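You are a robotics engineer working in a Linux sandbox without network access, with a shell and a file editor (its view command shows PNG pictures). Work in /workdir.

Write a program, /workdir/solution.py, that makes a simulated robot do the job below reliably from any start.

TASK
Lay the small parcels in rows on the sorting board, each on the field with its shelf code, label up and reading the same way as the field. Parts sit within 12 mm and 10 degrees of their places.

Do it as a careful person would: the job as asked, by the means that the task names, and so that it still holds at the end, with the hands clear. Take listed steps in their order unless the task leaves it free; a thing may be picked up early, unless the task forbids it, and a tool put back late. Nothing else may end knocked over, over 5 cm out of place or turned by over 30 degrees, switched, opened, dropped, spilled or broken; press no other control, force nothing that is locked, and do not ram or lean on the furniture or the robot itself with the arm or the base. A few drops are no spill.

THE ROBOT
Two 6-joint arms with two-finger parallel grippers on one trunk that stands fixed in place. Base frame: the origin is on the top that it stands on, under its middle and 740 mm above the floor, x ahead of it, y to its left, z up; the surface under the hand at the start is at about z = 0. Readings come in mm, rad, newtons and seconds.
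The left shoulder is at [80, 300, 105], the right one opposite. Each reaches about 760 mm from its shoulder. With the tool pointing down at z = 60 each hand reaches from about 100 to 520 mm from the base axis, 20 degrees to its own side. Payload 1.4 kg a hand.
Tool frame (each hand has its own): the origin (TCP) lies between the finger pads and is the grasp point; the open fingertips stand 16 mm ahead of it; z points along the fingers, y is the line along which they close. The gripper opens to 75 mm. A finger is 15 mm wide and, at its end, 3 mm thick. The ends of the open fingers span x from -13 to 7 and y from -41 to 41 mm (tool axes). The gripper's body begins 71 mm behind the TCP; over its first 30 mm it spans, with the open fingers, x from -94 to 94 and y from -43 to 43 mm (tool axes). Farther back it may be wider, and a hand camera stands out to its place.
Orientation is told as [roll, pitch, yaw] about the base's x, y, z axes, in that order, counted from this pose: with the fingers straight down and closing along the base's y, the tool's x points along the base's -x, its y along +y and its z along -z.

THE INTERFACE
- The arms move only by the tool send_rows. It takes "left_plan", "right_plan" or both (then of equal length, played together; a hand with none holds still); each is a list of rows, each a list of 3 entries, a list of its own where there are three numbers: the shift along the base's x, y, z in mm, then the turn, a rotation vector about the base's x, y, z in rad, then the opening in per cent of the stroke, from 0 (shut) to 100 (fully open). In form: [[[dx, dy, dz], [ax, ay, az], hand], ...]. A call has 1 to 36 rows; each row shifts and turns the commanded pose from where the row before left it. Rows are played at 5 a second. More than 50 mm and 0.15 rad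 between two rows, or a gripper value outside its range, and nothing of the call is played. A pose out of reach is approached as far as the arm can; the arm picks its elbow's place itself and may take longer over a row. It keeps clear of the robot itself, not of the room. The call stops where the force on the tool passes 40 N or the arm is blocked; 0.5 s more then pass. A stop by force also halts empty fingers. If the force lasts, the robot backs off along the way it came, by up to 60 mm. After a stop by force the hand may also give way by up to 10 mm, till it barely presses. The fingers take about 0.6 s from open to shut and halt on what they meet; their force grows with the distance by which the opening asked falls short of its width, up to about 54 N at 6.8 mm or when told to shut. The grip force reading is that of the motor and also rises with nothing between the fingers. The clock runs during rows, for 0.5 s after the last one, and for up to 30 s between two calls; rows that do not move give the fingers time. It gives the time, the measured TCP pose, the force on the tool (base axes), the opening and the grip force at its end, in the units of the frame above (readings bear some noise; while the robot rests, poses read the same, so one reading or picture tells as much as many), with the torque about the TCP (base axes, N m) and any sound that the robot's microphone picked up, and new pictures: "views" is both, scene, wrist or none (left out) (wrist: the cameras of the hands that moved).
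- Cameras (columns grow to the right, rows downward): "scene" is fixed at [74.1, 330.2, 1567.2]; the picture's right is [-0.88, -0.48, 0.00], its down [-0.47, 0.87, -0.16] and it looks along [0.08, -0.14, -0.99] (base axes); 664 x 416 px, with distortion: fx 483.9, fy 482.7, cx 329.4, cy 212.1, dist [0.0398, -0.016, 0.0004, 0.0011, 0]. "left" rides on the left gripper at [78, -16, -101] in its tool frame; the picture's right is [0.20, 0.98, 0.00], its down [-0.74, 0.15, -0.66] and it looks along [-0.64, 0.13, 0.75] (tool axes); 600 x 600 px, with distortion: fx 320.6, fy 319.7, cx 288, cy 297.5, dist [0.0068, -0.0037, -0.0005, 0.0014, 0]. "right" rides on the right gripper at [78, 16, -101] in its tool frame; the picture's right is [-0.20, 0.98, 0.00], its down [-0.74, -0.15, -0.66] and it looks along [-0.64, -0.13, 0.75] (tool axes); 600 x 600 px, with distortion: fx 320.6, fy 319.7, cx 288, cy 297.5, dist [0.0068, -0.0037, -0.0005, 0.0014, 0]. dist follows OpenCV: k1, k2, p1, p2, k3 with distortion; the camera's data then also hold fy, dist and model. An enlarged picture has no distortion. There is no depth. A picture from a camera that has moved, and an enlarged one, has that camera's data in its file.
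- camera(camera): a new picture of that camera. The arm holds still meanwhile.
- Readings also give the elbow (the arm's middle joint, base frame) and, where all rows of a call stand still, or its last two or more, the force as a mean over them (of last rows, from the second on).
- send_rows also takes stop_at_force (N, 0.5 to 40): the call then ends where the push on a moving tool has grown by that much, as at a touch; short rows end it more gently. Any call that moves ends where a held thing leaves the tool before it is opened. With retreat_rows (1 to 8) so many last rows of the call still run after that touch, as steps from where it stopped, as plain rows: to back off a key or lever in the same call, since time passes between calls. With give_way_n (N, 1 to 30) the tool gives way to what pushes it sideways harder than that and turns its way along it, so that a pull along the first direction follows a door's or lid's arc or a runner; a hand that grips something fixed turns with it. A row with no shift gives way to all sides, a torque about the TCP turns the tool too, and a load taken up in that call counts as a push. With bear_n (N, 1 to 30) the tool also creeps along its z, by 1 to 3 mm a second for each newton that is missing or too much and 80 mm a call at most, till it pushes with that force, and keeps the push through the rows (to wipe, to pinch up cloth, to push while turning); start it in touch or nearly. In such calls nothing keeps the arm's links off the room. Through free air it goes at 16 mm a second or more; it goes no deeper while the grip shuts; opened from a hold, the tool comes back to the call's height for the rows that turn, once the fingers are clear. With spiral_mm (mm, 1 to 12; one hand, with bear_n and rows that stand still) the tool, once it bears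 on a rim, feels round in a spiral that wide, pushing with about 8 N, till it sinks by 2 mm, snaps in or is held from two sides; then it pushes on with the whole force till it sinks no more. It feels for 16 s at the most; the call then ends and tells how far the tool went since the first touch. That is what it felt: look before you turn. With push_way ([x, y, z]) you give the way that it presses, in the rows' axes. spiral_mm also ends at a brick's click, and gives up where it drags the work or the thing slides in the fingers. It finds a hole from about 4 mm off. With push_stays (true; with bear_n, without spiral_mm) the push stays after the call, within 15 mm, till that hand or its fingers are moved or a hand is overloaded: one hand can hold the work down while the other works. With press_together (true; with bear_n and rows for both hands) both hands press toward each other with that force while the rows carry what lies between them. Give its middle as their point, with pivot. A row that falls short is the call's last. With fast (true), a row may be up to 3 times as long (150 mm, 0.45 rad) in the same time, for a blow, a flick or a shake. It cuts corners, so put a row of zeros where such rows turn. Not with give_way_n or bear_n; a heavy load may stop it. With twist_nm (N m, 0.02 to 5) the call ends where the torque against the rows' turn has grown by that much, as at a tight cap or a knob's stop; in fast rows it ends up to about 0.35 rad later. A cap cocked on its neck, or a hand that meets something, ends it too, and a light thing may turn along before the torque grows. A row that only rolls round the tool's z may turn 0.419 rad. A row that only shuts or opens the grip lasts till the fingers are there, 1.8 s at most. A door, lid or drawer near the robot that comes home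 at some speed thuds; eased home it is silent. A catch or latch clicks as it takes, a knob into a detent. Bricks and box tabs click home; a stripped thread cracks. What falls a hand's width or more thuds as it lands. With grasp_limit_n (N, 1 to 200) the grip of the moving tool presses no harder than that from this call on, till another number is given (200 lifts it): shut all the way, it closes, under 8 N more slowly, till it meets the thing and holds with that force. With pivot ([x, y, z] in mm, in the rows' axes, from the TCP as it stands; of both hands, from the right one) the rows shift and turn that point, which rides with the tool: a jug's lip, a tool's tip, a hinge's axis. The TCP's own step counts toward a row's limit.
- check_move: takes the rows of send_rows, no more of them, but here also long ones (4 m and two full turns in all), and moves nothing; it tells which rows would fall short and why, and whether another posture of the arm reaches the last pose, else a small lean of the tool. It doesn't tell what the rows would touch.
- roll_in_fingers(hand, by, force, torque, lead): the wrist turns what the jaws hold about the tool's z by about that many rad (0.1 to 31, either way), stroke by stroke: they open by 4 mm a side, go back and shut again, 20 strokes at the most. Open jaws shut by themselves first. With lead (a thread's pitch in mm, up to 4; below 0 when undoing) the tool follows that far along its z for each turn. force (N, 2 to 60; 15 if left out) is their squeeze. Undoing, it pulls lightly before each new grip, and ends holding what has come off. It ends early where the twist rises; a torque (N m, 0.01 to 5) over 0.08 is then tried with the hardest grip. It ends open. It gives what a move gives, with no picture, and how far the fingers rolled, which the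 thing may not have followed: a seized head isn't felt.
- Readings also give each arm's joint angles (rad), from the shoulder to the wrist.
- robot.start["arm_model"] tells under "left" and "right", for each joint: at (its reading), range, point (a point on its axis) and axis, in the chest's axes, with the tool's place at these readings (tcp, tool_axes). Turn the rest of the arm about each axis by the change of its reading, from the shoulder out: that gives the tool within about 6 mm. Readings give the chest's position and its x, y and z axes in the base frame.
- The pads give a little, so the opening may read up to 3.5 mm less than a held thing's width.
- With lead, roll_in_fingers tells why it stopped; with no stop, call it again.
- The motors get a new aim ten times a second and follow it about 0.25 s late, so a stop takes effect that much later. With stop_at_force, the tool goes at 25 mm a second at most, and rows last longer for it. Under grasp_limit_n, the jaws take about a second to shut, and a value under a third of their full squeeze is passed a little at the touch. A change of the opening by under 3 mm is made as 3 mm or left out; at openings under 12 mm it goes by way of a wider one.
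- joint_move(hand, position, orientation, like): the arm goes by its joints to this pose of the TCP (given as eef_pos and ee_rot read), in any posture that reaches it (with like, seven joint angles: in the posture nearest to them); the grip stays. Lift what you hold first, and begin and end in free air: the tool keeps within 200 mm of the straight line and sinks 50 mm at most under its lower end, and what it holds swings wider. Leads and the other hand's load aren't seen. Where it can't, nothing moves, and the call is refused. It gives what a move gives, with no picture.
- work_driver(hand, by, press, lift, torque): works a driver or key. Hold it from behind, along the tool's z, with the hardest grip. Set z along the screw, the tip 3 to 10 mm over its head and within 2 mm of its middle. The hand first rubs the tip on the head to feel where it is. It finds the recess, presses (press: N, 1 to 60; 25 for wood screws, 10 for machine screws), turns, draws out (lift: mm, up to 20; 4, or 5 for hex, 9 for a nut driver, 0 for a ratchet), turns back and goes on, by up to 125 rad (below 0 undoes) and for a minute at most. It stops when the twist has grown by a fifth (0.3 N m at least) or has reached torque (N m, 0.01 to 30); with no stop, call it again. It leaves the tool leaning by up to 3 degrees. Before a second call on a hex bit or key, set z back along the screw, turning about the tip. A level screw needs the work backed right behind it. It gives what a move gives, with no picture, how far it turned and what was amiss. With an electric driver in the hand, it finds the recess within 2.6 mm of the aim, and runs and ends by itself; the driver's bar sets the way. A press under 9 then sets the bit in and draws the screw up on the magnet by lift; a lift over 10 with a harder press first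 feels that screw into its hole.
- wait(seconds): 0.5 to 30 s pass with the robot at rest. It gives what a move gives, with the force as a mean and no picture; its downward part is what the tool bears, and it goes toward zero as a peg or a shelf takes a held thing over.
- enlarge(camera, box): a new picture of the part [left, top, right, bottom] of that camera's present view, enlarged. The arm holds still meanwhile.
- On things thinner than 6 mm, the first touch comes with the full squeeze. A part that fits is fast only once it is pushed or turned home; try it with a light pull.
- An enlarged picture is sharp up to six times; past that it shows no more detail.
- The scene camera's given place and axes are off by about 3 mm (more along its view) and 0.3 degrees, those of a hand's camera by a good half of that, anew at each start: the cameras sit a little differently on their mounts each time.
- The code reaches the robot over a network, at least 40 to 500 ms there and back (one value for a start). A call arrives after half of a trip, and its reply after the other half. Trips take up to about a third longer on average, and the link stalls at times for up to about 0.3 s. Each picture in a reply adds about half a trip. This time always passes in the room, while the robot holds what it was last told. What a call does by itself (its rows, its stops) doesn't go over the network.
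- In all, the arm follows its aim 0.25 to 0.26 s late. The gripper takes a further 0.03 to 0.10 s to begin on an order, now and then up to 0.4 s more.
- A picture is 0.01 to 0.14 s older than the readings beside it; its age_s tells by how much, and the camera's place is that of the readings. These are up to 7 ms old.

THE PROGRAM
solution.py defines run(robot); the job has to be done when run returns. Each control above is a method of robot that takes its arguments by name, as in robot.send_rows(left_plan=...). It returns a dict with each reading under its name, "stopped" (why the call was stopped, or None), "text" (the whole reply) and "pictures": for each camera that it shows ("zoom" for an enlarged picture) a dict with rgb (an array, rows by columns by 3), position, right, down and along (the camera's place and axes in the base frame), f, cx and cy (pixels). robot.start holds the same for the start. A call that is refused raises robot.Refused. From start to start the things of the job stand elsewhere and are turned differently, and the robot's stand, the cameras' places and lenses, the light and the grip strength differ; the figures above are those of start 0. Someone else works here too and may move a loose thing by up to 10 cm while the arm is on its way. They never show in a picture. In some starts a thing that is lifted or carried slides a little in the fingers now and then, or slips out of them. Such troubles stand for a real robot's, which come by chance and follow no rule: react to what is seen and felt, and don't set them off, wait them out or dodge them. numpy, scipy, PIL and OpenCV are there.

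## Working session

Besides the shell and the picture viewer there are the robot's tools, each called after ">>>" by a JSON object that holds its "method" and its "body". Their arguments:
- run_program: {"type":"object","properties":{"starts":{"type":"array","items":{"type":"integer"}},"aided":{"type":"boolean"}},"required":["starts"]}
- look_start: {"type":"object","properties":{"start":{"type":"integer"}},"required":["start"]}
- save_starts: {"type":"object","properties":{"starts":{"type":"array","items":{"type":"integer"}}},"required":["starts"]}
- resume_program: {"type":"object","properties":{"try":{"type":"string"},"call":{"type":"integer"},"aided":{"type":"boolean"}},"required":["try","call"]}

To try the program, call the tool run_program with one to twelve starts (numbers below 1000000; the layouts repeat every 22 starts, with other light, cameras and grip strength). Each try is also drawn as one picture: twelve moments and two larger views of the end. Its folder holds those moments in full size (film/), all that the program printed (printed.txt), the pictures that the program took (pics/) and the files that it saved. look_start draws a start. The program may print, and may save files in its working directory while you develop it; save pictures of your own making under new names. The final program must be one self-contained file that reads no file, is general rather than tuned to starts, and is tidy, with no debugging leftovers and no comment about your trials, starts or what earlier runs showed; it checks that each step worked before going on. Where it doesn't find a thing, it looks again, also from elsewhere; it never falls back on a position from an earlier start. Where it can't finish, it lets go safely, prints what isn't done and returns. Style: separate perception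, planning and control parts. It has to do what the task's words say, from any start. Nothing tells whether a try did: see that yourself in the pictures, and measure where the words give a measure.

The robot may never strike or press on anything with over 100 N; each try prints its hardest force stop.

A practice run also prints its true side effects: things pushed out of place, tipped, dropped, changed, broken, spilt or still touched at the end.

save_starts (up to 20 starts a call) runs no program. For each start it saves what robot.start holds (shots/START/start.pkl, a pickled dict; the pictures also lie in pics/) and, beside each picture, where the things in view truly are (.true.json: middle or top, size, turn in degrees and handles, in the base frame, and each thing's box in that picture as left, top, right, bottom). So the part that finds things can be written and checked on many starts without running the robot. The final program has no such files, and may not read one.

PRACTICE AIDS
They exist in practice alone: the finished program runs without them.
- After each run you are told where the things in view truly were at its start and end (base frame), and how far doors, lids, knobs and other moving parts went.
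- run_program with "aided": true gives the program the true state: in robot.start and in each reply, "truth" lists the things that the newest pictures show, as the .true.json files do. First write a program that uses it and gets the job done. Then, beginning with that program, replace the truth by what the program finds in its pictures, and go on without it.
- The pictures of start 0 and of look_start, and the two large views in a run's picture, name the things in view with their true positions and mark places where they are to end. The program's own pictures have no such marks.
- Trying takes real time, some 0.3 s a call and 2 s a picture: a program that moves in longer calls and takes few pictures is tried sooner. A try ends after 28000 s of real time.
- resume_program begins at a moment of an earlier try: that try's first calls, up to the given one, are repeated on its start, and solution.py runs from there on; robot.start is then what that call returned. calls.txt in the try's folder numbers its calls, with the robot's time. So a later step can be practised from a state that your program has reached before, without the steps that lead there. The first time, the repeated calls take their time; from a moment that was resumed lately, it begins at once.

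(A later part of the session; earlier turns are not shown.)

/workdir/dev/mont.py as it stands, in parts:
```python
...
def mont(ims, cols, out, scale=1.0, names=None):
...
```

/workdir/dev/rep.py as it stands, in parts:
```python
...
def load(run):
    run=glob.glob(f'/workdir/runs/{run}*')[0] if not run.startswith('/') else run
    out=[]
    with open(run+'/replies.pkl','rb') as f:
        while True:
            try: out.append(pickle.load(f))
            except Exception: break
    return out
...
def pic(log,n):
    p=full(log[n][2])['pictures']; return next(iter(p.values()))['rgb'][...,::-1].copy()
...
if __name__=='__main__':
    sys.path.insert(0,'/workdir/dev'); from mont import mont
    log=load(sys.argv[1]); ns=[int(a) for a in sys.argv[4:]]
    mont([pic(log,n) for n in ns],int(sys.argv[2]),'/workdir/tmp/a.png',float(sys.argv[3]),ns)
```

View /workdir/runs/009_start11/film.png

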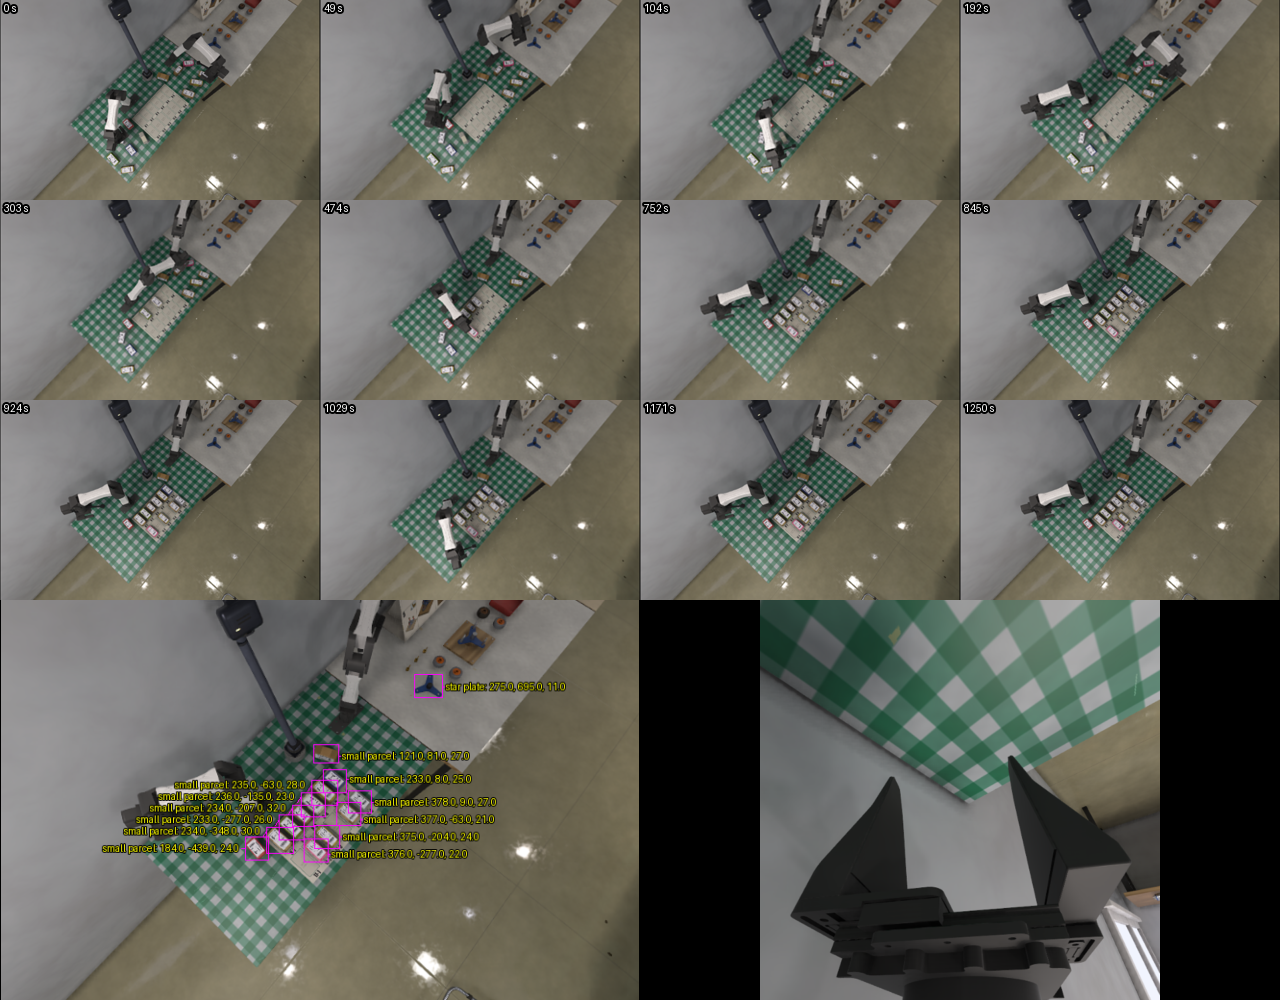

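```bash
cd /workdir; cat > dev/tr.sh <<'E'
#!/bin/bash
# tr.sh run start from to
awk -F'[][]' -v a=$3 -v b=$4 '($2>=a && $2<=b)' /workdir/runs/$1_start$2/trace.txt | grep -v "fit ground" | sed 's/np.float64//g' | cut -c1-${5:-200}
E
chmod +x dev/tr.sh; dev/tr.sh 009 11 13 15; dev/tr.sh 009 11 322 326 330; grep -E "examine 11-[12] " runs/009_start11/trace.txt | cut -c1-170 | head; dev/tr.sh 009 11 540 542
```

```text
[13] survey 12
[13]     8-5 (375.2,233.6,42.0 y-59.0 t0.0) [ 47.1 115.   42. ] guess  true 8-5 [384.0, 239.0, 23.0] y-59.0 t0
[13]     11-1 (200.1,335.9,42.0 y-41.7 t0.0) [46.5 98.8 42. ] guess  true 11-1 [208.0, 348.0, 17.0] y-42.0 t0
[13]     8-1 (386.1,102.7,42.0 y109.7 t0.0) [ 52.8 113.1  42. ] guess  true 8-1 [395.0, 107.0, 25.0] y110.0 t0
[13]     11-3 (419.3,-702.8,42.0 y139.3 t0.0) [ 44.5 104.7  42. ] guess  true 11-3 [427.0, -694.0, 19.0] y139.0 t0
[13]     11-5 (380.9,334.8,42.0 y-73.8 t0.0) [51.6 96.5 42. ] guess  true 11-5 [389.0, 348.0, 16.0] y-74.0 t0
[13]     8-2 (279.9,-726.3,42.0 y88.0 t0.0) [ 49.7 107.8  42. ] guess  true 8-2 [289.0, -716.0, 21.0] y88.0 t0
[13]     8-3 (171.7,219.4,42.0 y-178.2 t0.0) [45.5 88.4 42. ] guess  true 8-3 [184.0, 221.0, 27.0] y-178.0 t0
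[13]     11-4 (173.5,-448.3,42.0 y-95.2 t0.0) [50.2 85.3 42. ] guess  true 11-4 [184.0, -439.0, 24.0] y-95.0 t0
[13]     11-6 (215.3,-563.5,42.0 y-145.2 t0.0) [ 46.9 101.8  42. ] guess  true 11-6 [223.0, -552.0, 22.0] y-145.0 t0
[13]     8-6 (337.5,-581.5,42.0 y-96.5 t0.0) [52.6 92.7 42. ] guess  true 8-6 [346.0, -572.0, 20.0] y-97.0 t0
[13]     None (110.5,75.4,48.9 y112.1 t0.0) [ 51.4 109.6  48.9]   true 11-2 [121.0, 81.0, 27.0] y42.0 t90
[13]     None (349.3,-445.6,50.3 y70.9 t0.0) [ 39.1 102.7  50.3]   true 8-4 [357.0, -436.0, 27.0] y-104.0 t90
[13] INSPECT None (110.5,75.4,48.9 y112.1 t0.0) sideways 
[14]    rows r 32 t=26.2 F [-0.8, -2.6, -1.5] w 75.1 0.1  
[14]    -> (140.6,1.3,115.0 y0.0 t0.0) err [-0.1 -1.8  1.8] [ 0.1  0.2 -0.7]
[15]    located r (115.6,-4.1,114.5 y-10.4 t3.1) miss [-24.9  -3.6  -2.3] [ 2.3 -2.2 -6.3]
[15]      outline [ 0.1  0.3 -0.1] [0.  0.  1.5] [ 51.5 109.9  48.9] support 0.14
[15]   examine None -> None true 11-2 [121.0, 81.0, 27.0] y42.0 t90
[15] SETBACK a parcel isn't where it was expected
[322]    rows r 36 t=741.0 F [-2.6, 1.0, -2.2] w 74.5 0.0  
[323]    rows r 4 t=742.7 F [0.6, -3.2, 2.7] w 74.5 0.2  
[323]    -> (173.5,-448.3,118.1 y174.8 t10.0) err [-0.7  0.9  1.5] [-0.1  0.1  0.7]
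[324]    located r (170.8,-447.6,120.0 y178.1 t9.7) miss [-2.  -0.2  0.4] [0.4 0.2 0.1]
[324]      fit label ag 0.97 area 1.00 [0.9 0.7 5.7] [ 0.3 -0.6 -0.1]
[324]   examine 11-4 -> ('(174.7,-447.7,48.7 y-95.3 t0.0)', [49.9, 84.8, 48.7], [(37, '11-4'), (32, '11-1')]) true 11-4 [184.0, -439.0, 24.0] y-95.0 t0
[325]    rows r 5 t=745.4 F [0.9, 0.2, 2.3] w 69.6 0.1  {'right hand out of reach, approached as far as the arm can': "row 4 (row 4: the arm would meet the robot's body; short by 14.0 mm and 0.0 rad)"}
[325]    -> (159.8,-446.3,75.7 y174.7 t10.0) err [ 0.2 -1.2 15.2] [-0.2 -0.1 -0.5]
[325] SETBACK the right arm didn't get through (right hand out of reach, approached as far as the arm can)
[326]    rows r 3 t=746.9 F [0.2, 0.7, -1.3] w 69.6 0.0  
[326]    -> (160.0,-447.5,118.2 y172.6 t10.2) err [ 0.2  0.9 -3. ] [ 0.  -0.   0.1]
[149]   examine 11-1 -> ('(198.1,340.7,33.3 y-41.7 t0.0)', [46.8, 99.5, 33.3], [(28, '11-1'), (25, '11-4')]) true 11-1 [208.0, 348.0, 17.0] y-42.0 t0
[163]   examine 11-1 -> ('(274.2,-33.9,39.4 y134.6 t0.0)', [48.1, 99.5, 34.4], [(28, '11-1'), (25, '11-4')]) true 11-1 [283.0, -26.0, 22.0] y135.0 t0
[167]   examine 11-1 -> ('(273.9,-34.9,38.5 y134.7 t0.0)', [48.1, 99.5, 33.5], [(28, '11-1'), (25, '11-4')]) true 11-1 [283.0, -26.0, 22.0] y135.0 t0
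[179]   examine 11-1 -> ('(367.4,-356.7,37.7 y90.3 t0.0)', [48.1, 99.5, 32.7], [(28, '11-1'), (25, '11-4')]) true 11-1 [376.0, -348.0, 22.0] y90.0 t0
[528]   examine 11-2 -> ('(367.1,-356.8,38.3 y90.3 t0.0)', [48.1, 99.5, 33.3], [(28, '11-1'), (25, '11-4')]) true 11-1 [376.0, -348.0, 22.0] y90.0 t0
[540]   examine 11-2 -> ('(367.1,-284.8,37.4 y89.9 t0.0)', [48.1, 99.5, 32.4], [(28, '11-1'), (25, '11-4')]) true 11-1 [376.0, -277.0, 22.0] y90.0 t0
[542]   examine 11-1 -> None true 8-6 [233.0, 8.0, 25.0] y90.0 t0
[557]   examine 11-1 -> None true 8-6 [233.0, 8.0, 25.0] y90.0 t0
[572]   examine 11-1 -> None true 8-6 [233.0, 8.0, 25.0] y90.0 t0
[587]   examine 11-1 -> None true 8-6 [233.0, 8.0, 25.0] y90.0 t0
[540]    located r (364.6,-282.5,111.4 y-6.8 t1.4) miss [ 0.2 -0.4  0.3] [-0.1  0.1 -0.1]
[540]      fit label ag 0.96 area 1.00 [-0.1 -0.  -0.4] [ 0.3 -0.4 -0. ]
[540]   examine 11-2 -> ('(367.1,-284.8,37.4 y89.9 t0.0)', [48.1, 99.5, 32.4], [(28, '11-1'), (25, '11-4')]) true 11-1 [376.0, -277.0, 22.0] y90.0 t0
[540] MOVE 11-1 place right rest from (288.1,44.9,42.0 y-0.1 t0.0) to (205.0,105.0,42.0 y45.0 t0.0) grasp (0.0,0.0,-13.0 y90.0 t10.0) cost 10.3 real 1618
[541]    rows r 20 t=1137.3 F [3.8, 5.9, 2.8] w 74.5 0.1  
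[541]    -> (288.1,44.9,117.0 y89.9 t10.0) err [ 0.1 -0.3  5.2] [ 0.5  0.1 -0.4]
[542]    NOT LOCATED
[542]      fit label ag 0.31 area 1.00 [-7.1 -2.  -7.6] [-4.3  2.7  1.2]
[542]      fit label ag 0.35 area 1.00 [-1.2  2.6 -5.1] [-5.3 -1.7 -1.1]
[542]   examine 11-1 -> None true 8-6 [233.0, 8.0, 25.0] y90.0 t0
[542] SETBACK a parcel isn't where it was expected
```

```bash
cd /workdir; dev/tr.sh 009 2 95 100 300;  dev/tr.sh 009 2 113 125 250 | grep -v guess; dev/tr.sh 009 2 403 408 250
```

```text
[95]    rows r 5 t=173.6 F [0.1, 0.4, -0.9] w 64.5 0.1  
[95]    -> (375.3,-274.0,114.5 y-58.8 t0.9) err [-0.8 -1.  -3.2] [-0.   0.6  0.1]
[96]    located r (374.7,-275.0,111.1 y-33.2 t1.3) miss [ 0.2 -0.  -0.2] [-0.  -0.2 -0. ]
[96]      fit label ag 0.95 area 1.00 [-1.4  0.3 -3.3] [-0.8  0.2 -0.5]
[96]   examine 11-2 -> ('(375.6,-275.0,50.9 y89.3 t0.0)', [54.1, 108.2, 45.9], [(43, '11-2'), (35, '11-1')]) true 11-2 [377.0, -277.0, 28.0] y89.0 t0
[96] MOVE 8-2 place right place from (69.6,-495.1,42.0 y151.2 t0.0) to (235.9,-274.8,47.0 y90.0 t0.0) grasp (0.0,-15.0,-13.0 y-90.0 t20.0) cost 8.4 real 317
[97]    rows r 21 t=179.5 F [1.5, 0.1, 1.9] w 74.7 0.1  
[97]    -> (76.8,-481.9,117.5 y61.2 t20.0) err [0.7 0.4 2.4] [ 0.6 -0.4 -0.2]
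[98]    located r (79.9,-482.2,121.1 y65.1 t18.8) miss [ 2.4 -0.7  1.2] [ 0.2 -0.7  0.3]
[98]      fit label ag 0.96 area 1.00 [ 0.5 -0.4 -0.5] [1.4 2.  0.1]
[98]   examine 8-2 -> ('(70.1,-495.5,41.5 y151.3 t0.0)', [49.6, 106.7, 41.5], [(39, '8-2'), (36, '11-2')]) true 8-2 [70.0, -497.0, 21.0] y151.0 t0
[99]    rows r 5 t=181.4 F [0.2, -1.0, 0.7] w 69.8 0.1  {'right hand out of reach, approached as far as the arm can': "row 3 (row 3: the arm would meet the robot's body; short by 20.0 mm and 0.0 rad)"}
[99]    -> (77.3,-482.4,68.5 y61.3 t20.0) err [-1.3  0.5 40.3] [ 0.1 -0.  -0.1]
[99] SETBACK the right arm didn't get through (right hand out of reach, approached as far as the arm can)
[100]    rows r 2 t=182.5 F [-1.5, -0.3, -1.6] w 69.8 0.0  
[100]    -> (76.0,-481.8,117.5 y61.0 t19.9) err [ 0.8  0.3 -2.4] [-0.  -0.   0.2]
[113]    rows r 36 t=200.7 F [-1.4, -3.0, -1.8] w 74.7 0.0  
[113]    -> (388.2,93.2,117.9 y34.7 t27.0) err [-1.8 -2.5  2.9] [0.3 0.3 0.1]
[114]    located r (385.7,88.3,119.9 y35.5 t26.5) miss [-0.6 -2.3 -0.9] [-0.3  0.2 -0.1]
[114]      fit label ag 0.95 area 1.00 [ 0.2 -2.9  7.7] [-0.1  0.   0. ]
[114]   examine 8-1 -> ('(387.6,90.1,50.6 y105.3 t0.0)', [52.4, 112.1, 50.6], [(31, '8-1'), (29, '8-4')]) true 8-1 [388.0, 89.0, 25.0] y105.0 t0
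[115]    rows r 5 t=202.9 F [-0.5, -0.9, 0.5] w 74.7 0.1  
[115]    -> (387.6,90.1,77.6 y21.3 t21.7) err [2.9 1.7 1.5] [ 0.5 -0.4 -0.2]
[116]      fit label ag 0.94 area 1.00 [ 0.3 -0.6  0.6] [-0.1  0.3 -0.1]
[116]    sight (387.8,89.5,51.1 y105.2 t0.0) true 8-1 [388.0, 89.0, 25.0] y105.0 t0
[117]    rows r 9 t=205.9 F [0.3, 1.2, 0.6] w 74.7 0.0  
[117]    -> (387.8,89.5,38.1 y15.2 t20.0) err [-1.  -0.6 -1.7] [-0.2  0.2 -0. ]
[118]      fit label ag 0.91 area 0.97 [ 0.2  0.8 -0.7] [ 0.1 -0.1  0. ]
[118]    sight (388.0,90.3,50.4 y105.2 t0.0) true 8-1 [388.0, 89.0, 25.0] y105.0 t0
[119]    rows r 1 t=208.1 F [-2.7, -2.9, 0.5] w 51.8 28.5  
[119]   held (-6.1,0.0,-14.6 y90.0 t19.8) [ 52.3 112.1  50.4] place to (235.8,-345.7,55.6 y90.0 t0.0)
[120]    rows r 21 t=212.9 F [1.5, 1.2, 0.8] w 51.8 28.0  
[120]    -> (235.0,-345.7,112.7 y-0.0 t19.8) err [-1.4  3.1  0.2] [-0.3  0.4 -0.2]
[121]    located r (233.5,-341.9,113.4 y-3.2 t19.7) miss [-0.2  0.8  0.6] [-0.3 -0.4  0. ]
[121]      fit label ag 0.86 area 0.83 [-0.9 -0.6  0.4] [ 0.2  0.3 -1.6]
[122]    rows r 4 t=214.9 F [0.2, 0.6, 0.7] w 51.8 28.0  
[122]    -> (236.0,-345.1,78.9 y0.5 t20.1) err [-1.1 -1.9  0.2] [ 0.  -0.2 -0. ]
[123]    rows r 8 t=216.5 F [-3.5, 0.0, -2.6] w 51.8 28.3  {'right hand out of reach, approached as far as the arm can': "row 4 (row 4: the arm would meet the robot's body; short by 5.0 mm and 0.0 rad)"}
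[123]    -> (236.0,-345.1,38.9 y0.5 t20.1) err [ 0.6 -1.6 22.3] [0.  0.  0.3]
[123] SETBACK a parcel can't be set down
[124]    rows r 18 t=221.0 F [6.6, 8.8, 3.6] w 51.8 28.4  
[124]    -> (387.4,89.5,120.2 y34.2 t26.7) err [ 0.  -2.5 -1.7] [-0.2  0.2  0.1]
[125]    located r (387.3,86.1,118.2 y33.1 t26.3) miss [-0.1 -1.  -0.4] [-0.2  0.1 -0.1]
[125]      fit label ag 0.85 area 0.83 [-0.4 -0.4 -0. ] [0.1 0.1 0.2]
[403]    rows r 1 t=746.1 F [1.6, 1.6, 0.0] w 51.5 30.3  
[403]   held (7.8,0.0,-19.3 y90.0 t29.8) [ 52.  112.1  50.4] place to (235.8,-345.7,55.4 y90.0 t0.0)
[404]    rows r 21 t=751.0 F [1.3, 0.5, 0.1] w 51.5 30.4  
[404]    -> (252.2,-345.7,118.7 y-0.0 t29.8) err [-1.8  0.6 -1.7] [-0.2  0.8 -0.2]
[405]    NOT LOCATED
[405]      fit label ag 0.94 area 0.63 [ 0.4 -1.2 -0.1] [ 0.4 -0.1 -0.1]
[406]    rows r 4 t=754.8 F [3.3, -1.1, 1.0] w 0.0 0.1 stopped in row 4 (right hand): the held thing left the tool; the commanded pose is now the measured one 
[406]    -> (251.8,-344.6,82.1 y-1.3 t29.7) err [-0.2 -1.9  0.6] [ 0.  -0.5  0.1]
[406] SETBACK the right arm didn't get through (stopped in row 4 (right hand): the held thing left the tool; the commanded pose is now the measured one)
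[407]    rows r 3 t=755.9 F [-0.5, -0.1, -0.3] w 0.0 0.0 stopped in row 1 (right hand): the held thing left the tool; the commanded pose is now the measured one 
[407]    -> (251.6,-346.5,118.8 y-1.2 t30.2) err [ -0.3   0.  -33. ] [ 0.   0.1 -0. ]
[407] SETBACK the right arm didn't get through (stopped in row 1 (right hand): the held thing left the tool; the commanded pose is now the measured one)
[408]    rows r 3 t=757.2 F [-0.7, 0.3, -0.5] w 0.0 0.2  
[408]    -> (251.2,-346.5,118.8 y-1.1 t30.1) err [-1.4  1.1 -1.3] [0. 0. 0.]
```

```bash
cd /workdir; dev/tr.sh 009 15 70 99 260 | grep -v guess | cut -c1-230; dev/tr.sh 009 10 284 310 200 | grep -v "rows"
```

```text
[70]    rows l 9 t=151.8 F [-0.8, 0.3, 0.4] w 53.6 30.5  
[70]    -> (350.2,-0.0,47.1 y90.5 t67.6) err [ 0.4 -0.5 -1.4] [ 0.1 -0.3 -0.3]
[71]    rows l 1 t=152.8 F [0.5, -1.2, -0.3] w 64.6 0.1  
[72]    rows l 8 t=155.0 F [0.8, -2.3, -2.8] w 64.6 0.0  
[72]    -> (300.5,-0.6,45.7 y90.3 t67.9) err [ 1.5  2.2 -0.5] [ 0.6 -0.4  0.4]
[73]    rows l 6 t=156.8 F [0.3, 0.2, -1.5] w 64.6 0.0  
[73]    -> (302.0,1.6,144.8 y91.6 t68.3) err [-1.2  0.1 -1.7] [ 0.2  0.1 -0. ]
[73] INSPECT None (346.4,-0.4,59.1 y-0.3 t0.0) top 
[74]    rows l 31 t=163.7 F [0.4, -0.9, 0.0] w 74.5 0.0  
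[74]    -> (346.4,-0.4,117.1 y0.0 t0.0) err [-0.1 -0.3  6.7] [ 0.  -0.2 -0.1]
[75]    NOT LOCATED
[75]      outline [0. 0. 0.] [0. 0. 0.] [ 46.2 109.1  54.1] support 0.00
[75]   examine None -> None true 11-2 [332.0, 3.0, 32.0] y3.0 t90
[75] SETBACK a parcel isn't where it was expected
[76]    rows l 32 t=171.0 F [-0.4, 2.0, 0.8] w 74.5 0.0  
[85] survey 12
[85]     None (379.5,-232.6,51.1 y90.7 t0.0) [38.2 99.2 51.1]   true 8-4 [379.0, -228.0, 27.0] y-83.0 t90
[85]     None (195.9,-497.1,50.3 y-0.7 t0.0) [ 43.4 105.7  50.3]   true 11-6 [197.0, -488.0, 22.0] y-180.0 t0
[85]     None (-34.9,-64.1,49.4 y136.0 t0.0) [ 29.4 106.9  49.4]   true 11-2 [332.0, 3.0, 32.0] y3.0 t90
[85] INSPECT None (379.5,-232.6,51.1 y90.7 t0.0) sideways 
[86]    rows r 36 t=183.2 F [1.2, 0.0, 1.7] w 75.1 0.1  
[87]    rows r 5 t=184.8 F [0.3, 0.0, 0.9] w 75.1 0.1  
[87]    -> (380.6,-312.6,115.0 y0.0 t0.0) err [-1.7 -1.2  2.6] [ 0.3 -0.2 -0.4]
[88]    located r (373.4,-316.4,118.1 y30.2 t3.3) miss [-5.5 -2.6  0.5] [ 2.6 -1.4 -2.6]
[88]      outline [-1.6  0.5 -1.2] [0. 0. 0.] [36.2 99.4 49.9] support 0.50
[88]   print share 0.0
[88]   examine None -> ('(377.9,-232.1,49.9 y90.7 t0.0)', [36.2, 99.4, 49.9], False) true 8-4 [379.0, -228.0, 27.0] y-83.0 t90
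[88]   print share 0.012949640287769784
[88] MOVE None tip right tip from (377.9,-232.1,49.9 y90.7 t0.0) to (275.0,-9.3,45.5 y90.0 t60.2) grasp (0.0,0.0,-13.0 y0.0 t0.0) cost 4.5 real 332
[89]    rows r 16 t=189.6 F [-2.8, -0.8, -1.5] w 75.1 0.0  
[89]    -> (377.9,-232.1,114.0 y0.0 t0.0) err [ 0.6 -1.   0.8] [0.6 0.1 0.3]
[90]    located r (380.3,-232.1,112.9 y-120.3 t0.6) miss [ 1.8  1.  -1.9] [-0.1  0.2 -0.1]
[90]      outline [1.3 0.9 0.3] [ 0.   0.  -0.1] [ 37.2 101.2  50.2] support 0.86
[90]   print share 0.0
[90]   examine None -> ('(379.2,-231.2,50.2 y90.6 t0.0)', [37.2, 101.2, 50.2], False) true 8-4 [379.0, -228.0, 27.0] y-83.0 t90
[91]    rows r 4 t=191.9 F [-0.4, -0.2, 1.3] w 57.1 0.1  
[91]    -> (379.2,-231.2,77.2 y0.0 t0.0) err [1.  1.2 2.1] [ 0.1 -0.3 -0.1]
[91]    sight (379.2,-231.2,50.2 y90.6 t0.0) true 8-4 [379.0, -228.0, 27.0] y-83.0 t90
[92]    rows r 9 t=194.6 F [0.2, 0.0, 0.2] w 57.1 0.1  
[92]    -> (379.2,-231.2,37.2 y0.0 t0.0) err [ 0.7  0.5 -0.1] [-0.1  0.2 -0.2]
[92]    sight (379.2,-231.2,50.2 y90.6 t0.0) true 8-4 [379.0, -228.0, 27.0] y-83.0 t90
[93]    rows r 1 t=196.4 F [8.2, 2.6, 1.1] w 35.5 30.5  
[93]   held (-0.1,0.0,-15.0 y90.0 t0.2) [ 36.  101.2  50.2] tip to (275.0,-9.2,46.1 y90.0 t60.2)
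[94]    rows r 16 t=200.2 F [3.2, -0.9, 1.2] w 35.5 31.0  
[94]    -> (274.8,3.8,121.1 y-179.7 t60.2) err [-0.2 -2.4 -5.5] [-1.1  0.2 -0.4]
[95]    NOT LOCATED
[96]    rows r 4 t=202.2 F [0.0, -0.9, 3.6] w 35.5 30.7  
[96]    -> (274.8,3.8,78.1 y-179.7 t60.2) err [ 2.8  3.2 15. ] [ 2.3 -1.8  0.9]
[97]    rows r 11 t=205.2 F [-2.1, -2.7, 12.5] w 35.5 30.7  
[97]    -> (274.8,3.8,38.1 y-179.7 t60.2) err [ 7.6 13.8 45.2] [ 9.7 -6.8  4.4]
[97] SETBACK a parcel can't be set down
[98]    rows r 17 t=209.2 F [-1.9, -0.4, -0.6] w 35.5 30.6  
[98]    -> (379.0,-230.3,113.2 y34.6 t0.2) err [-10.  -16.8 -58.9] [-10.9   0.1  -9.6]
[98] SETBACK the right arm didn't get through (None)
[99]    rows r 3 t=210.4 F [0.3, 0.8, -0.1] w 35.5 30.8  
[99]    -> (369.0,-247.1,43.5 y175.8 t10.9) err [-0.2  0.   1.7] [ 0. -0. -0.]
[285]    -> (378.5,-525.4,120.3 y-177.2 t6.9) err [-2.3  1.6  1. ] [ 0.2 -0.6 -0.6]
[286]    located r (375.8,-522.1,121.7 y-172.9 t6.4) miss [-0.4  1.6  0.5] [ 0.3  0.3 -0.3]
[286]      fit label ag 0.27 area 1.00 [-5.1 -2.5  4. ] [-1.3 -2.3 -3.9]
[286]      fit label ag 0.86 area 1.00 [-1.3 -0.8  0.8] [-1.2 -0.8 -0.5]
[286]   examine None -> ('(381.9,-545.6,39.6 y92.4 t0.0)', [43.8, 91.6, 39.6], [(25, '8-6'), (21, '11-6')]) true 8-6 [396.0, -547.0, 20.0] y92.0 t0
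[287]    -> (381.7,-541.1,86.8 y-177.6 t20.1) err [ 1.1 -1.1 -2.3] [0.1 0.5 0.4]
[288]      fit label ag 0.84 area 1.00 [-0.6 -0.7  0.5] [-1.7 -0.5 -0.2]
[288]    sight (381.3,-546.3,40.2 y92.2 t0.0) true 8-6 [396.0, -547.0, 20.0] y92.0 t0
[289]    -> (381.2,-541.9,47.4 y-177.8 t20.1) err [ 0.1 -1.1  4.6] [-0.3 -0.7 -0. ]
[290]    -> (381.2,-541.9,47.4 y-177.8 t20.1) err [-0.8  0.3 -2. ] [0.1 0.3 0. ]
[291]      fit label ag 0.89 area 1.00 [0.1 0.4 0.4] [-0.6 -0.5  0.7]
[291]    sight (381.5,-545.9,40.5 y92.9 t0.0) true 8-6 [396.0, -547.0, 20.0] y92.0 t0
[292] SETBACK the fingers didn't close on the parcel
[294]    -> (380.6,-541.6,128.5 y-179.3 t20.1) err [ 0.  -0.3 -5.5] [ 0.2  0.3 -0. ]
[305] survey 13
[305]     8-6 (382.9,-549.0,40.1 y92.2 t0.0) [52.3 92.7 40.1]   true 8-6 [396.0, -546.0, 20.0] y92.0 t0
[305]     None (382.7,-545.9,40.5 y92.2 t0.0) [43.8 91.6 39.6]   true 8-6 [396.0, -546.0, 20.0] y92.0 t0
[305]     8-4 (223.3,-136.5,41.1 y90.0 t0.0) [ 53.9 102.2  36.1]   true 8-4 [236.0, -135.0, 23.0] y90.0 t0
[305]     11-3 (365.8,-204.7,43.9 y90.1 t0.0) [ 46.1 104.7  38.9]   true 11-3 [378.0, -203.0, 24.0] y90.0 t0
[305]     11-2 (363.9,-278.9,50.3 y89.4 t0.0) [ 54.2 109.3  45.3]   true 11-2 [376.0, -277.0, 28.0] y90.0 t0
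[305]     8-2 (222.9,-277.7,46.9 y90.6 t0.0) [ 50.  107.9  41.9]   true 8-2 [236.0, -276.0, 26.0] y91.0 t0
[305]     11-1 (363.5,-350.7,38.5 y89.5 t0.0) [ 47.9 100.1  33.5]   true 11-1 [376.0, -348.0, 22.0] y90.0 t0
[305]     8-1 (222.2,-350.4,56.1 y89.5 t0.0) [ 52.1 112.4  51.1]   true 8-1 [235.0, -349.0, 30.0] y90.0 t0
[305]     11-4 (362.2,-137.6,52.9 y89.4 t0.0) [50.  84.8 47.9]   true 11-4 [374.0, -136.0, 29.0] y90.0 t0
[305]     8-3 (222.7,-208.2,57.5 y89.3 t0.0) [46.1 87.3 52.5]   true 8-3 [236.0, -207.0, 32.0] y90.0 t0
[305]     11-6 (365.0,7.7,49.0 y89.3 t0.0) [ 47.  104.2  44. ]   true 11-6 [373.0, 9.0, 27.0] y90.0 t0
[305]     11-5 (364.7,-65.0,34.4 y89.6 t0.0) [52.1 97.4 29.4]   true 11-5 [377.0, -64.0, 21.0] y90.0 t0
[305]     8-5 (223.3,-64.0,51.4 y89.7 t0.0) [ 48.2 114.8  46.4]   true 8-5 [236.0, -63.0, 28.0] y90.0 t0
[305] MOVE 8-6 place right place from (382.9,-549.0,40.1 y92.2 t0.0) to (223.5,6.6,45.1 y89.8 t0.0) grasp (0.0,0.0,-13.0 y0.0 t0.0) cost 5.2 real 986
[306]    -> (382.9,-549.0,116.6 y-77.5 t2.0) err [-0.6  3.1  2.2] [ 0.6 -0.4 -0.6]
[307]    located r (382.0,-545.9,119.0 y-40.1 t2.1) miss [-0.3  0.   0.2] [-0.  -0.1  0. ]
[307]      fit label ag 0.97 area 1.00 [-1.2  1.8  0.4] [-0.8  1.1 -0.3]
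[307]   examine 8-6 -> ('(381.7,-547.2,40.5 y91.9 t0.0)', [52.3, 92.7, 40.1], [(43, '8-6'), (36, '8-4')]) true 8-6 [396.0, -546.0, 20.0] y92.0 t0
[308]    -> (381.7,-547.2,67.5 y0.0 t0.0) err [ 0.5 -1.6 -2.4] [-0.1  0.5 -0. ]
[309]      fit label ag 0.10 area 1.00 [-2.6  1.5 -1.3] [ 0.4 -0.3  1.2]
[309]      fit label ag 0.23 area 1.00 [ 2.7  1.8 -3.7] [2.5 2.6 0.1]
[309] SETBACK a parcel has moved from under the hand
[310]    -> (382.1,-548.8,115.7 y-100.8 t1.7) err [ 0.5  0.7 -3.9] [0.5 0.4 0.1]
```

```bash
cd /workdir; cat > dev/pics.py <<'E'
import sys; sys.path.insert(0,'/workdir/dev')
from rep import *; from mont import mont
# pics.py cols scale run_start:n,n,n ...
ims=[];names=[]
for a in sys.argv[3:]:
    run,ns=a.split(':'); log=load('/workdir/runs/'+run.replace('_','_start'))
    for n in map(int,ns.split(',')):
        while not log[n][2]['pictures']: n+=1
        im=pic(log,n); H=600; im=cv2.resize(im,(int(im.shape[1]*H/im.shape[0]),H)); 
        if im.shape[1]>600: im=cv2.resize(im,(600,int(im.shape[0]*600/im.shape[1]))); im=np.pad(im,((0,600-im.shape[0]),(0,0),(0,0)))
        ims.append(im); names.append(f'{run}:{n}')
mont(ims,int(sys.argv[1]),'/workdir/tmp/a.png',float(sys.argv[2]),names)
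E
python3 dev/pics.py 4 0.75 009_11:15,542 009_10:287,289,291,309 009_15:75,95
```

```text
(no output)
```

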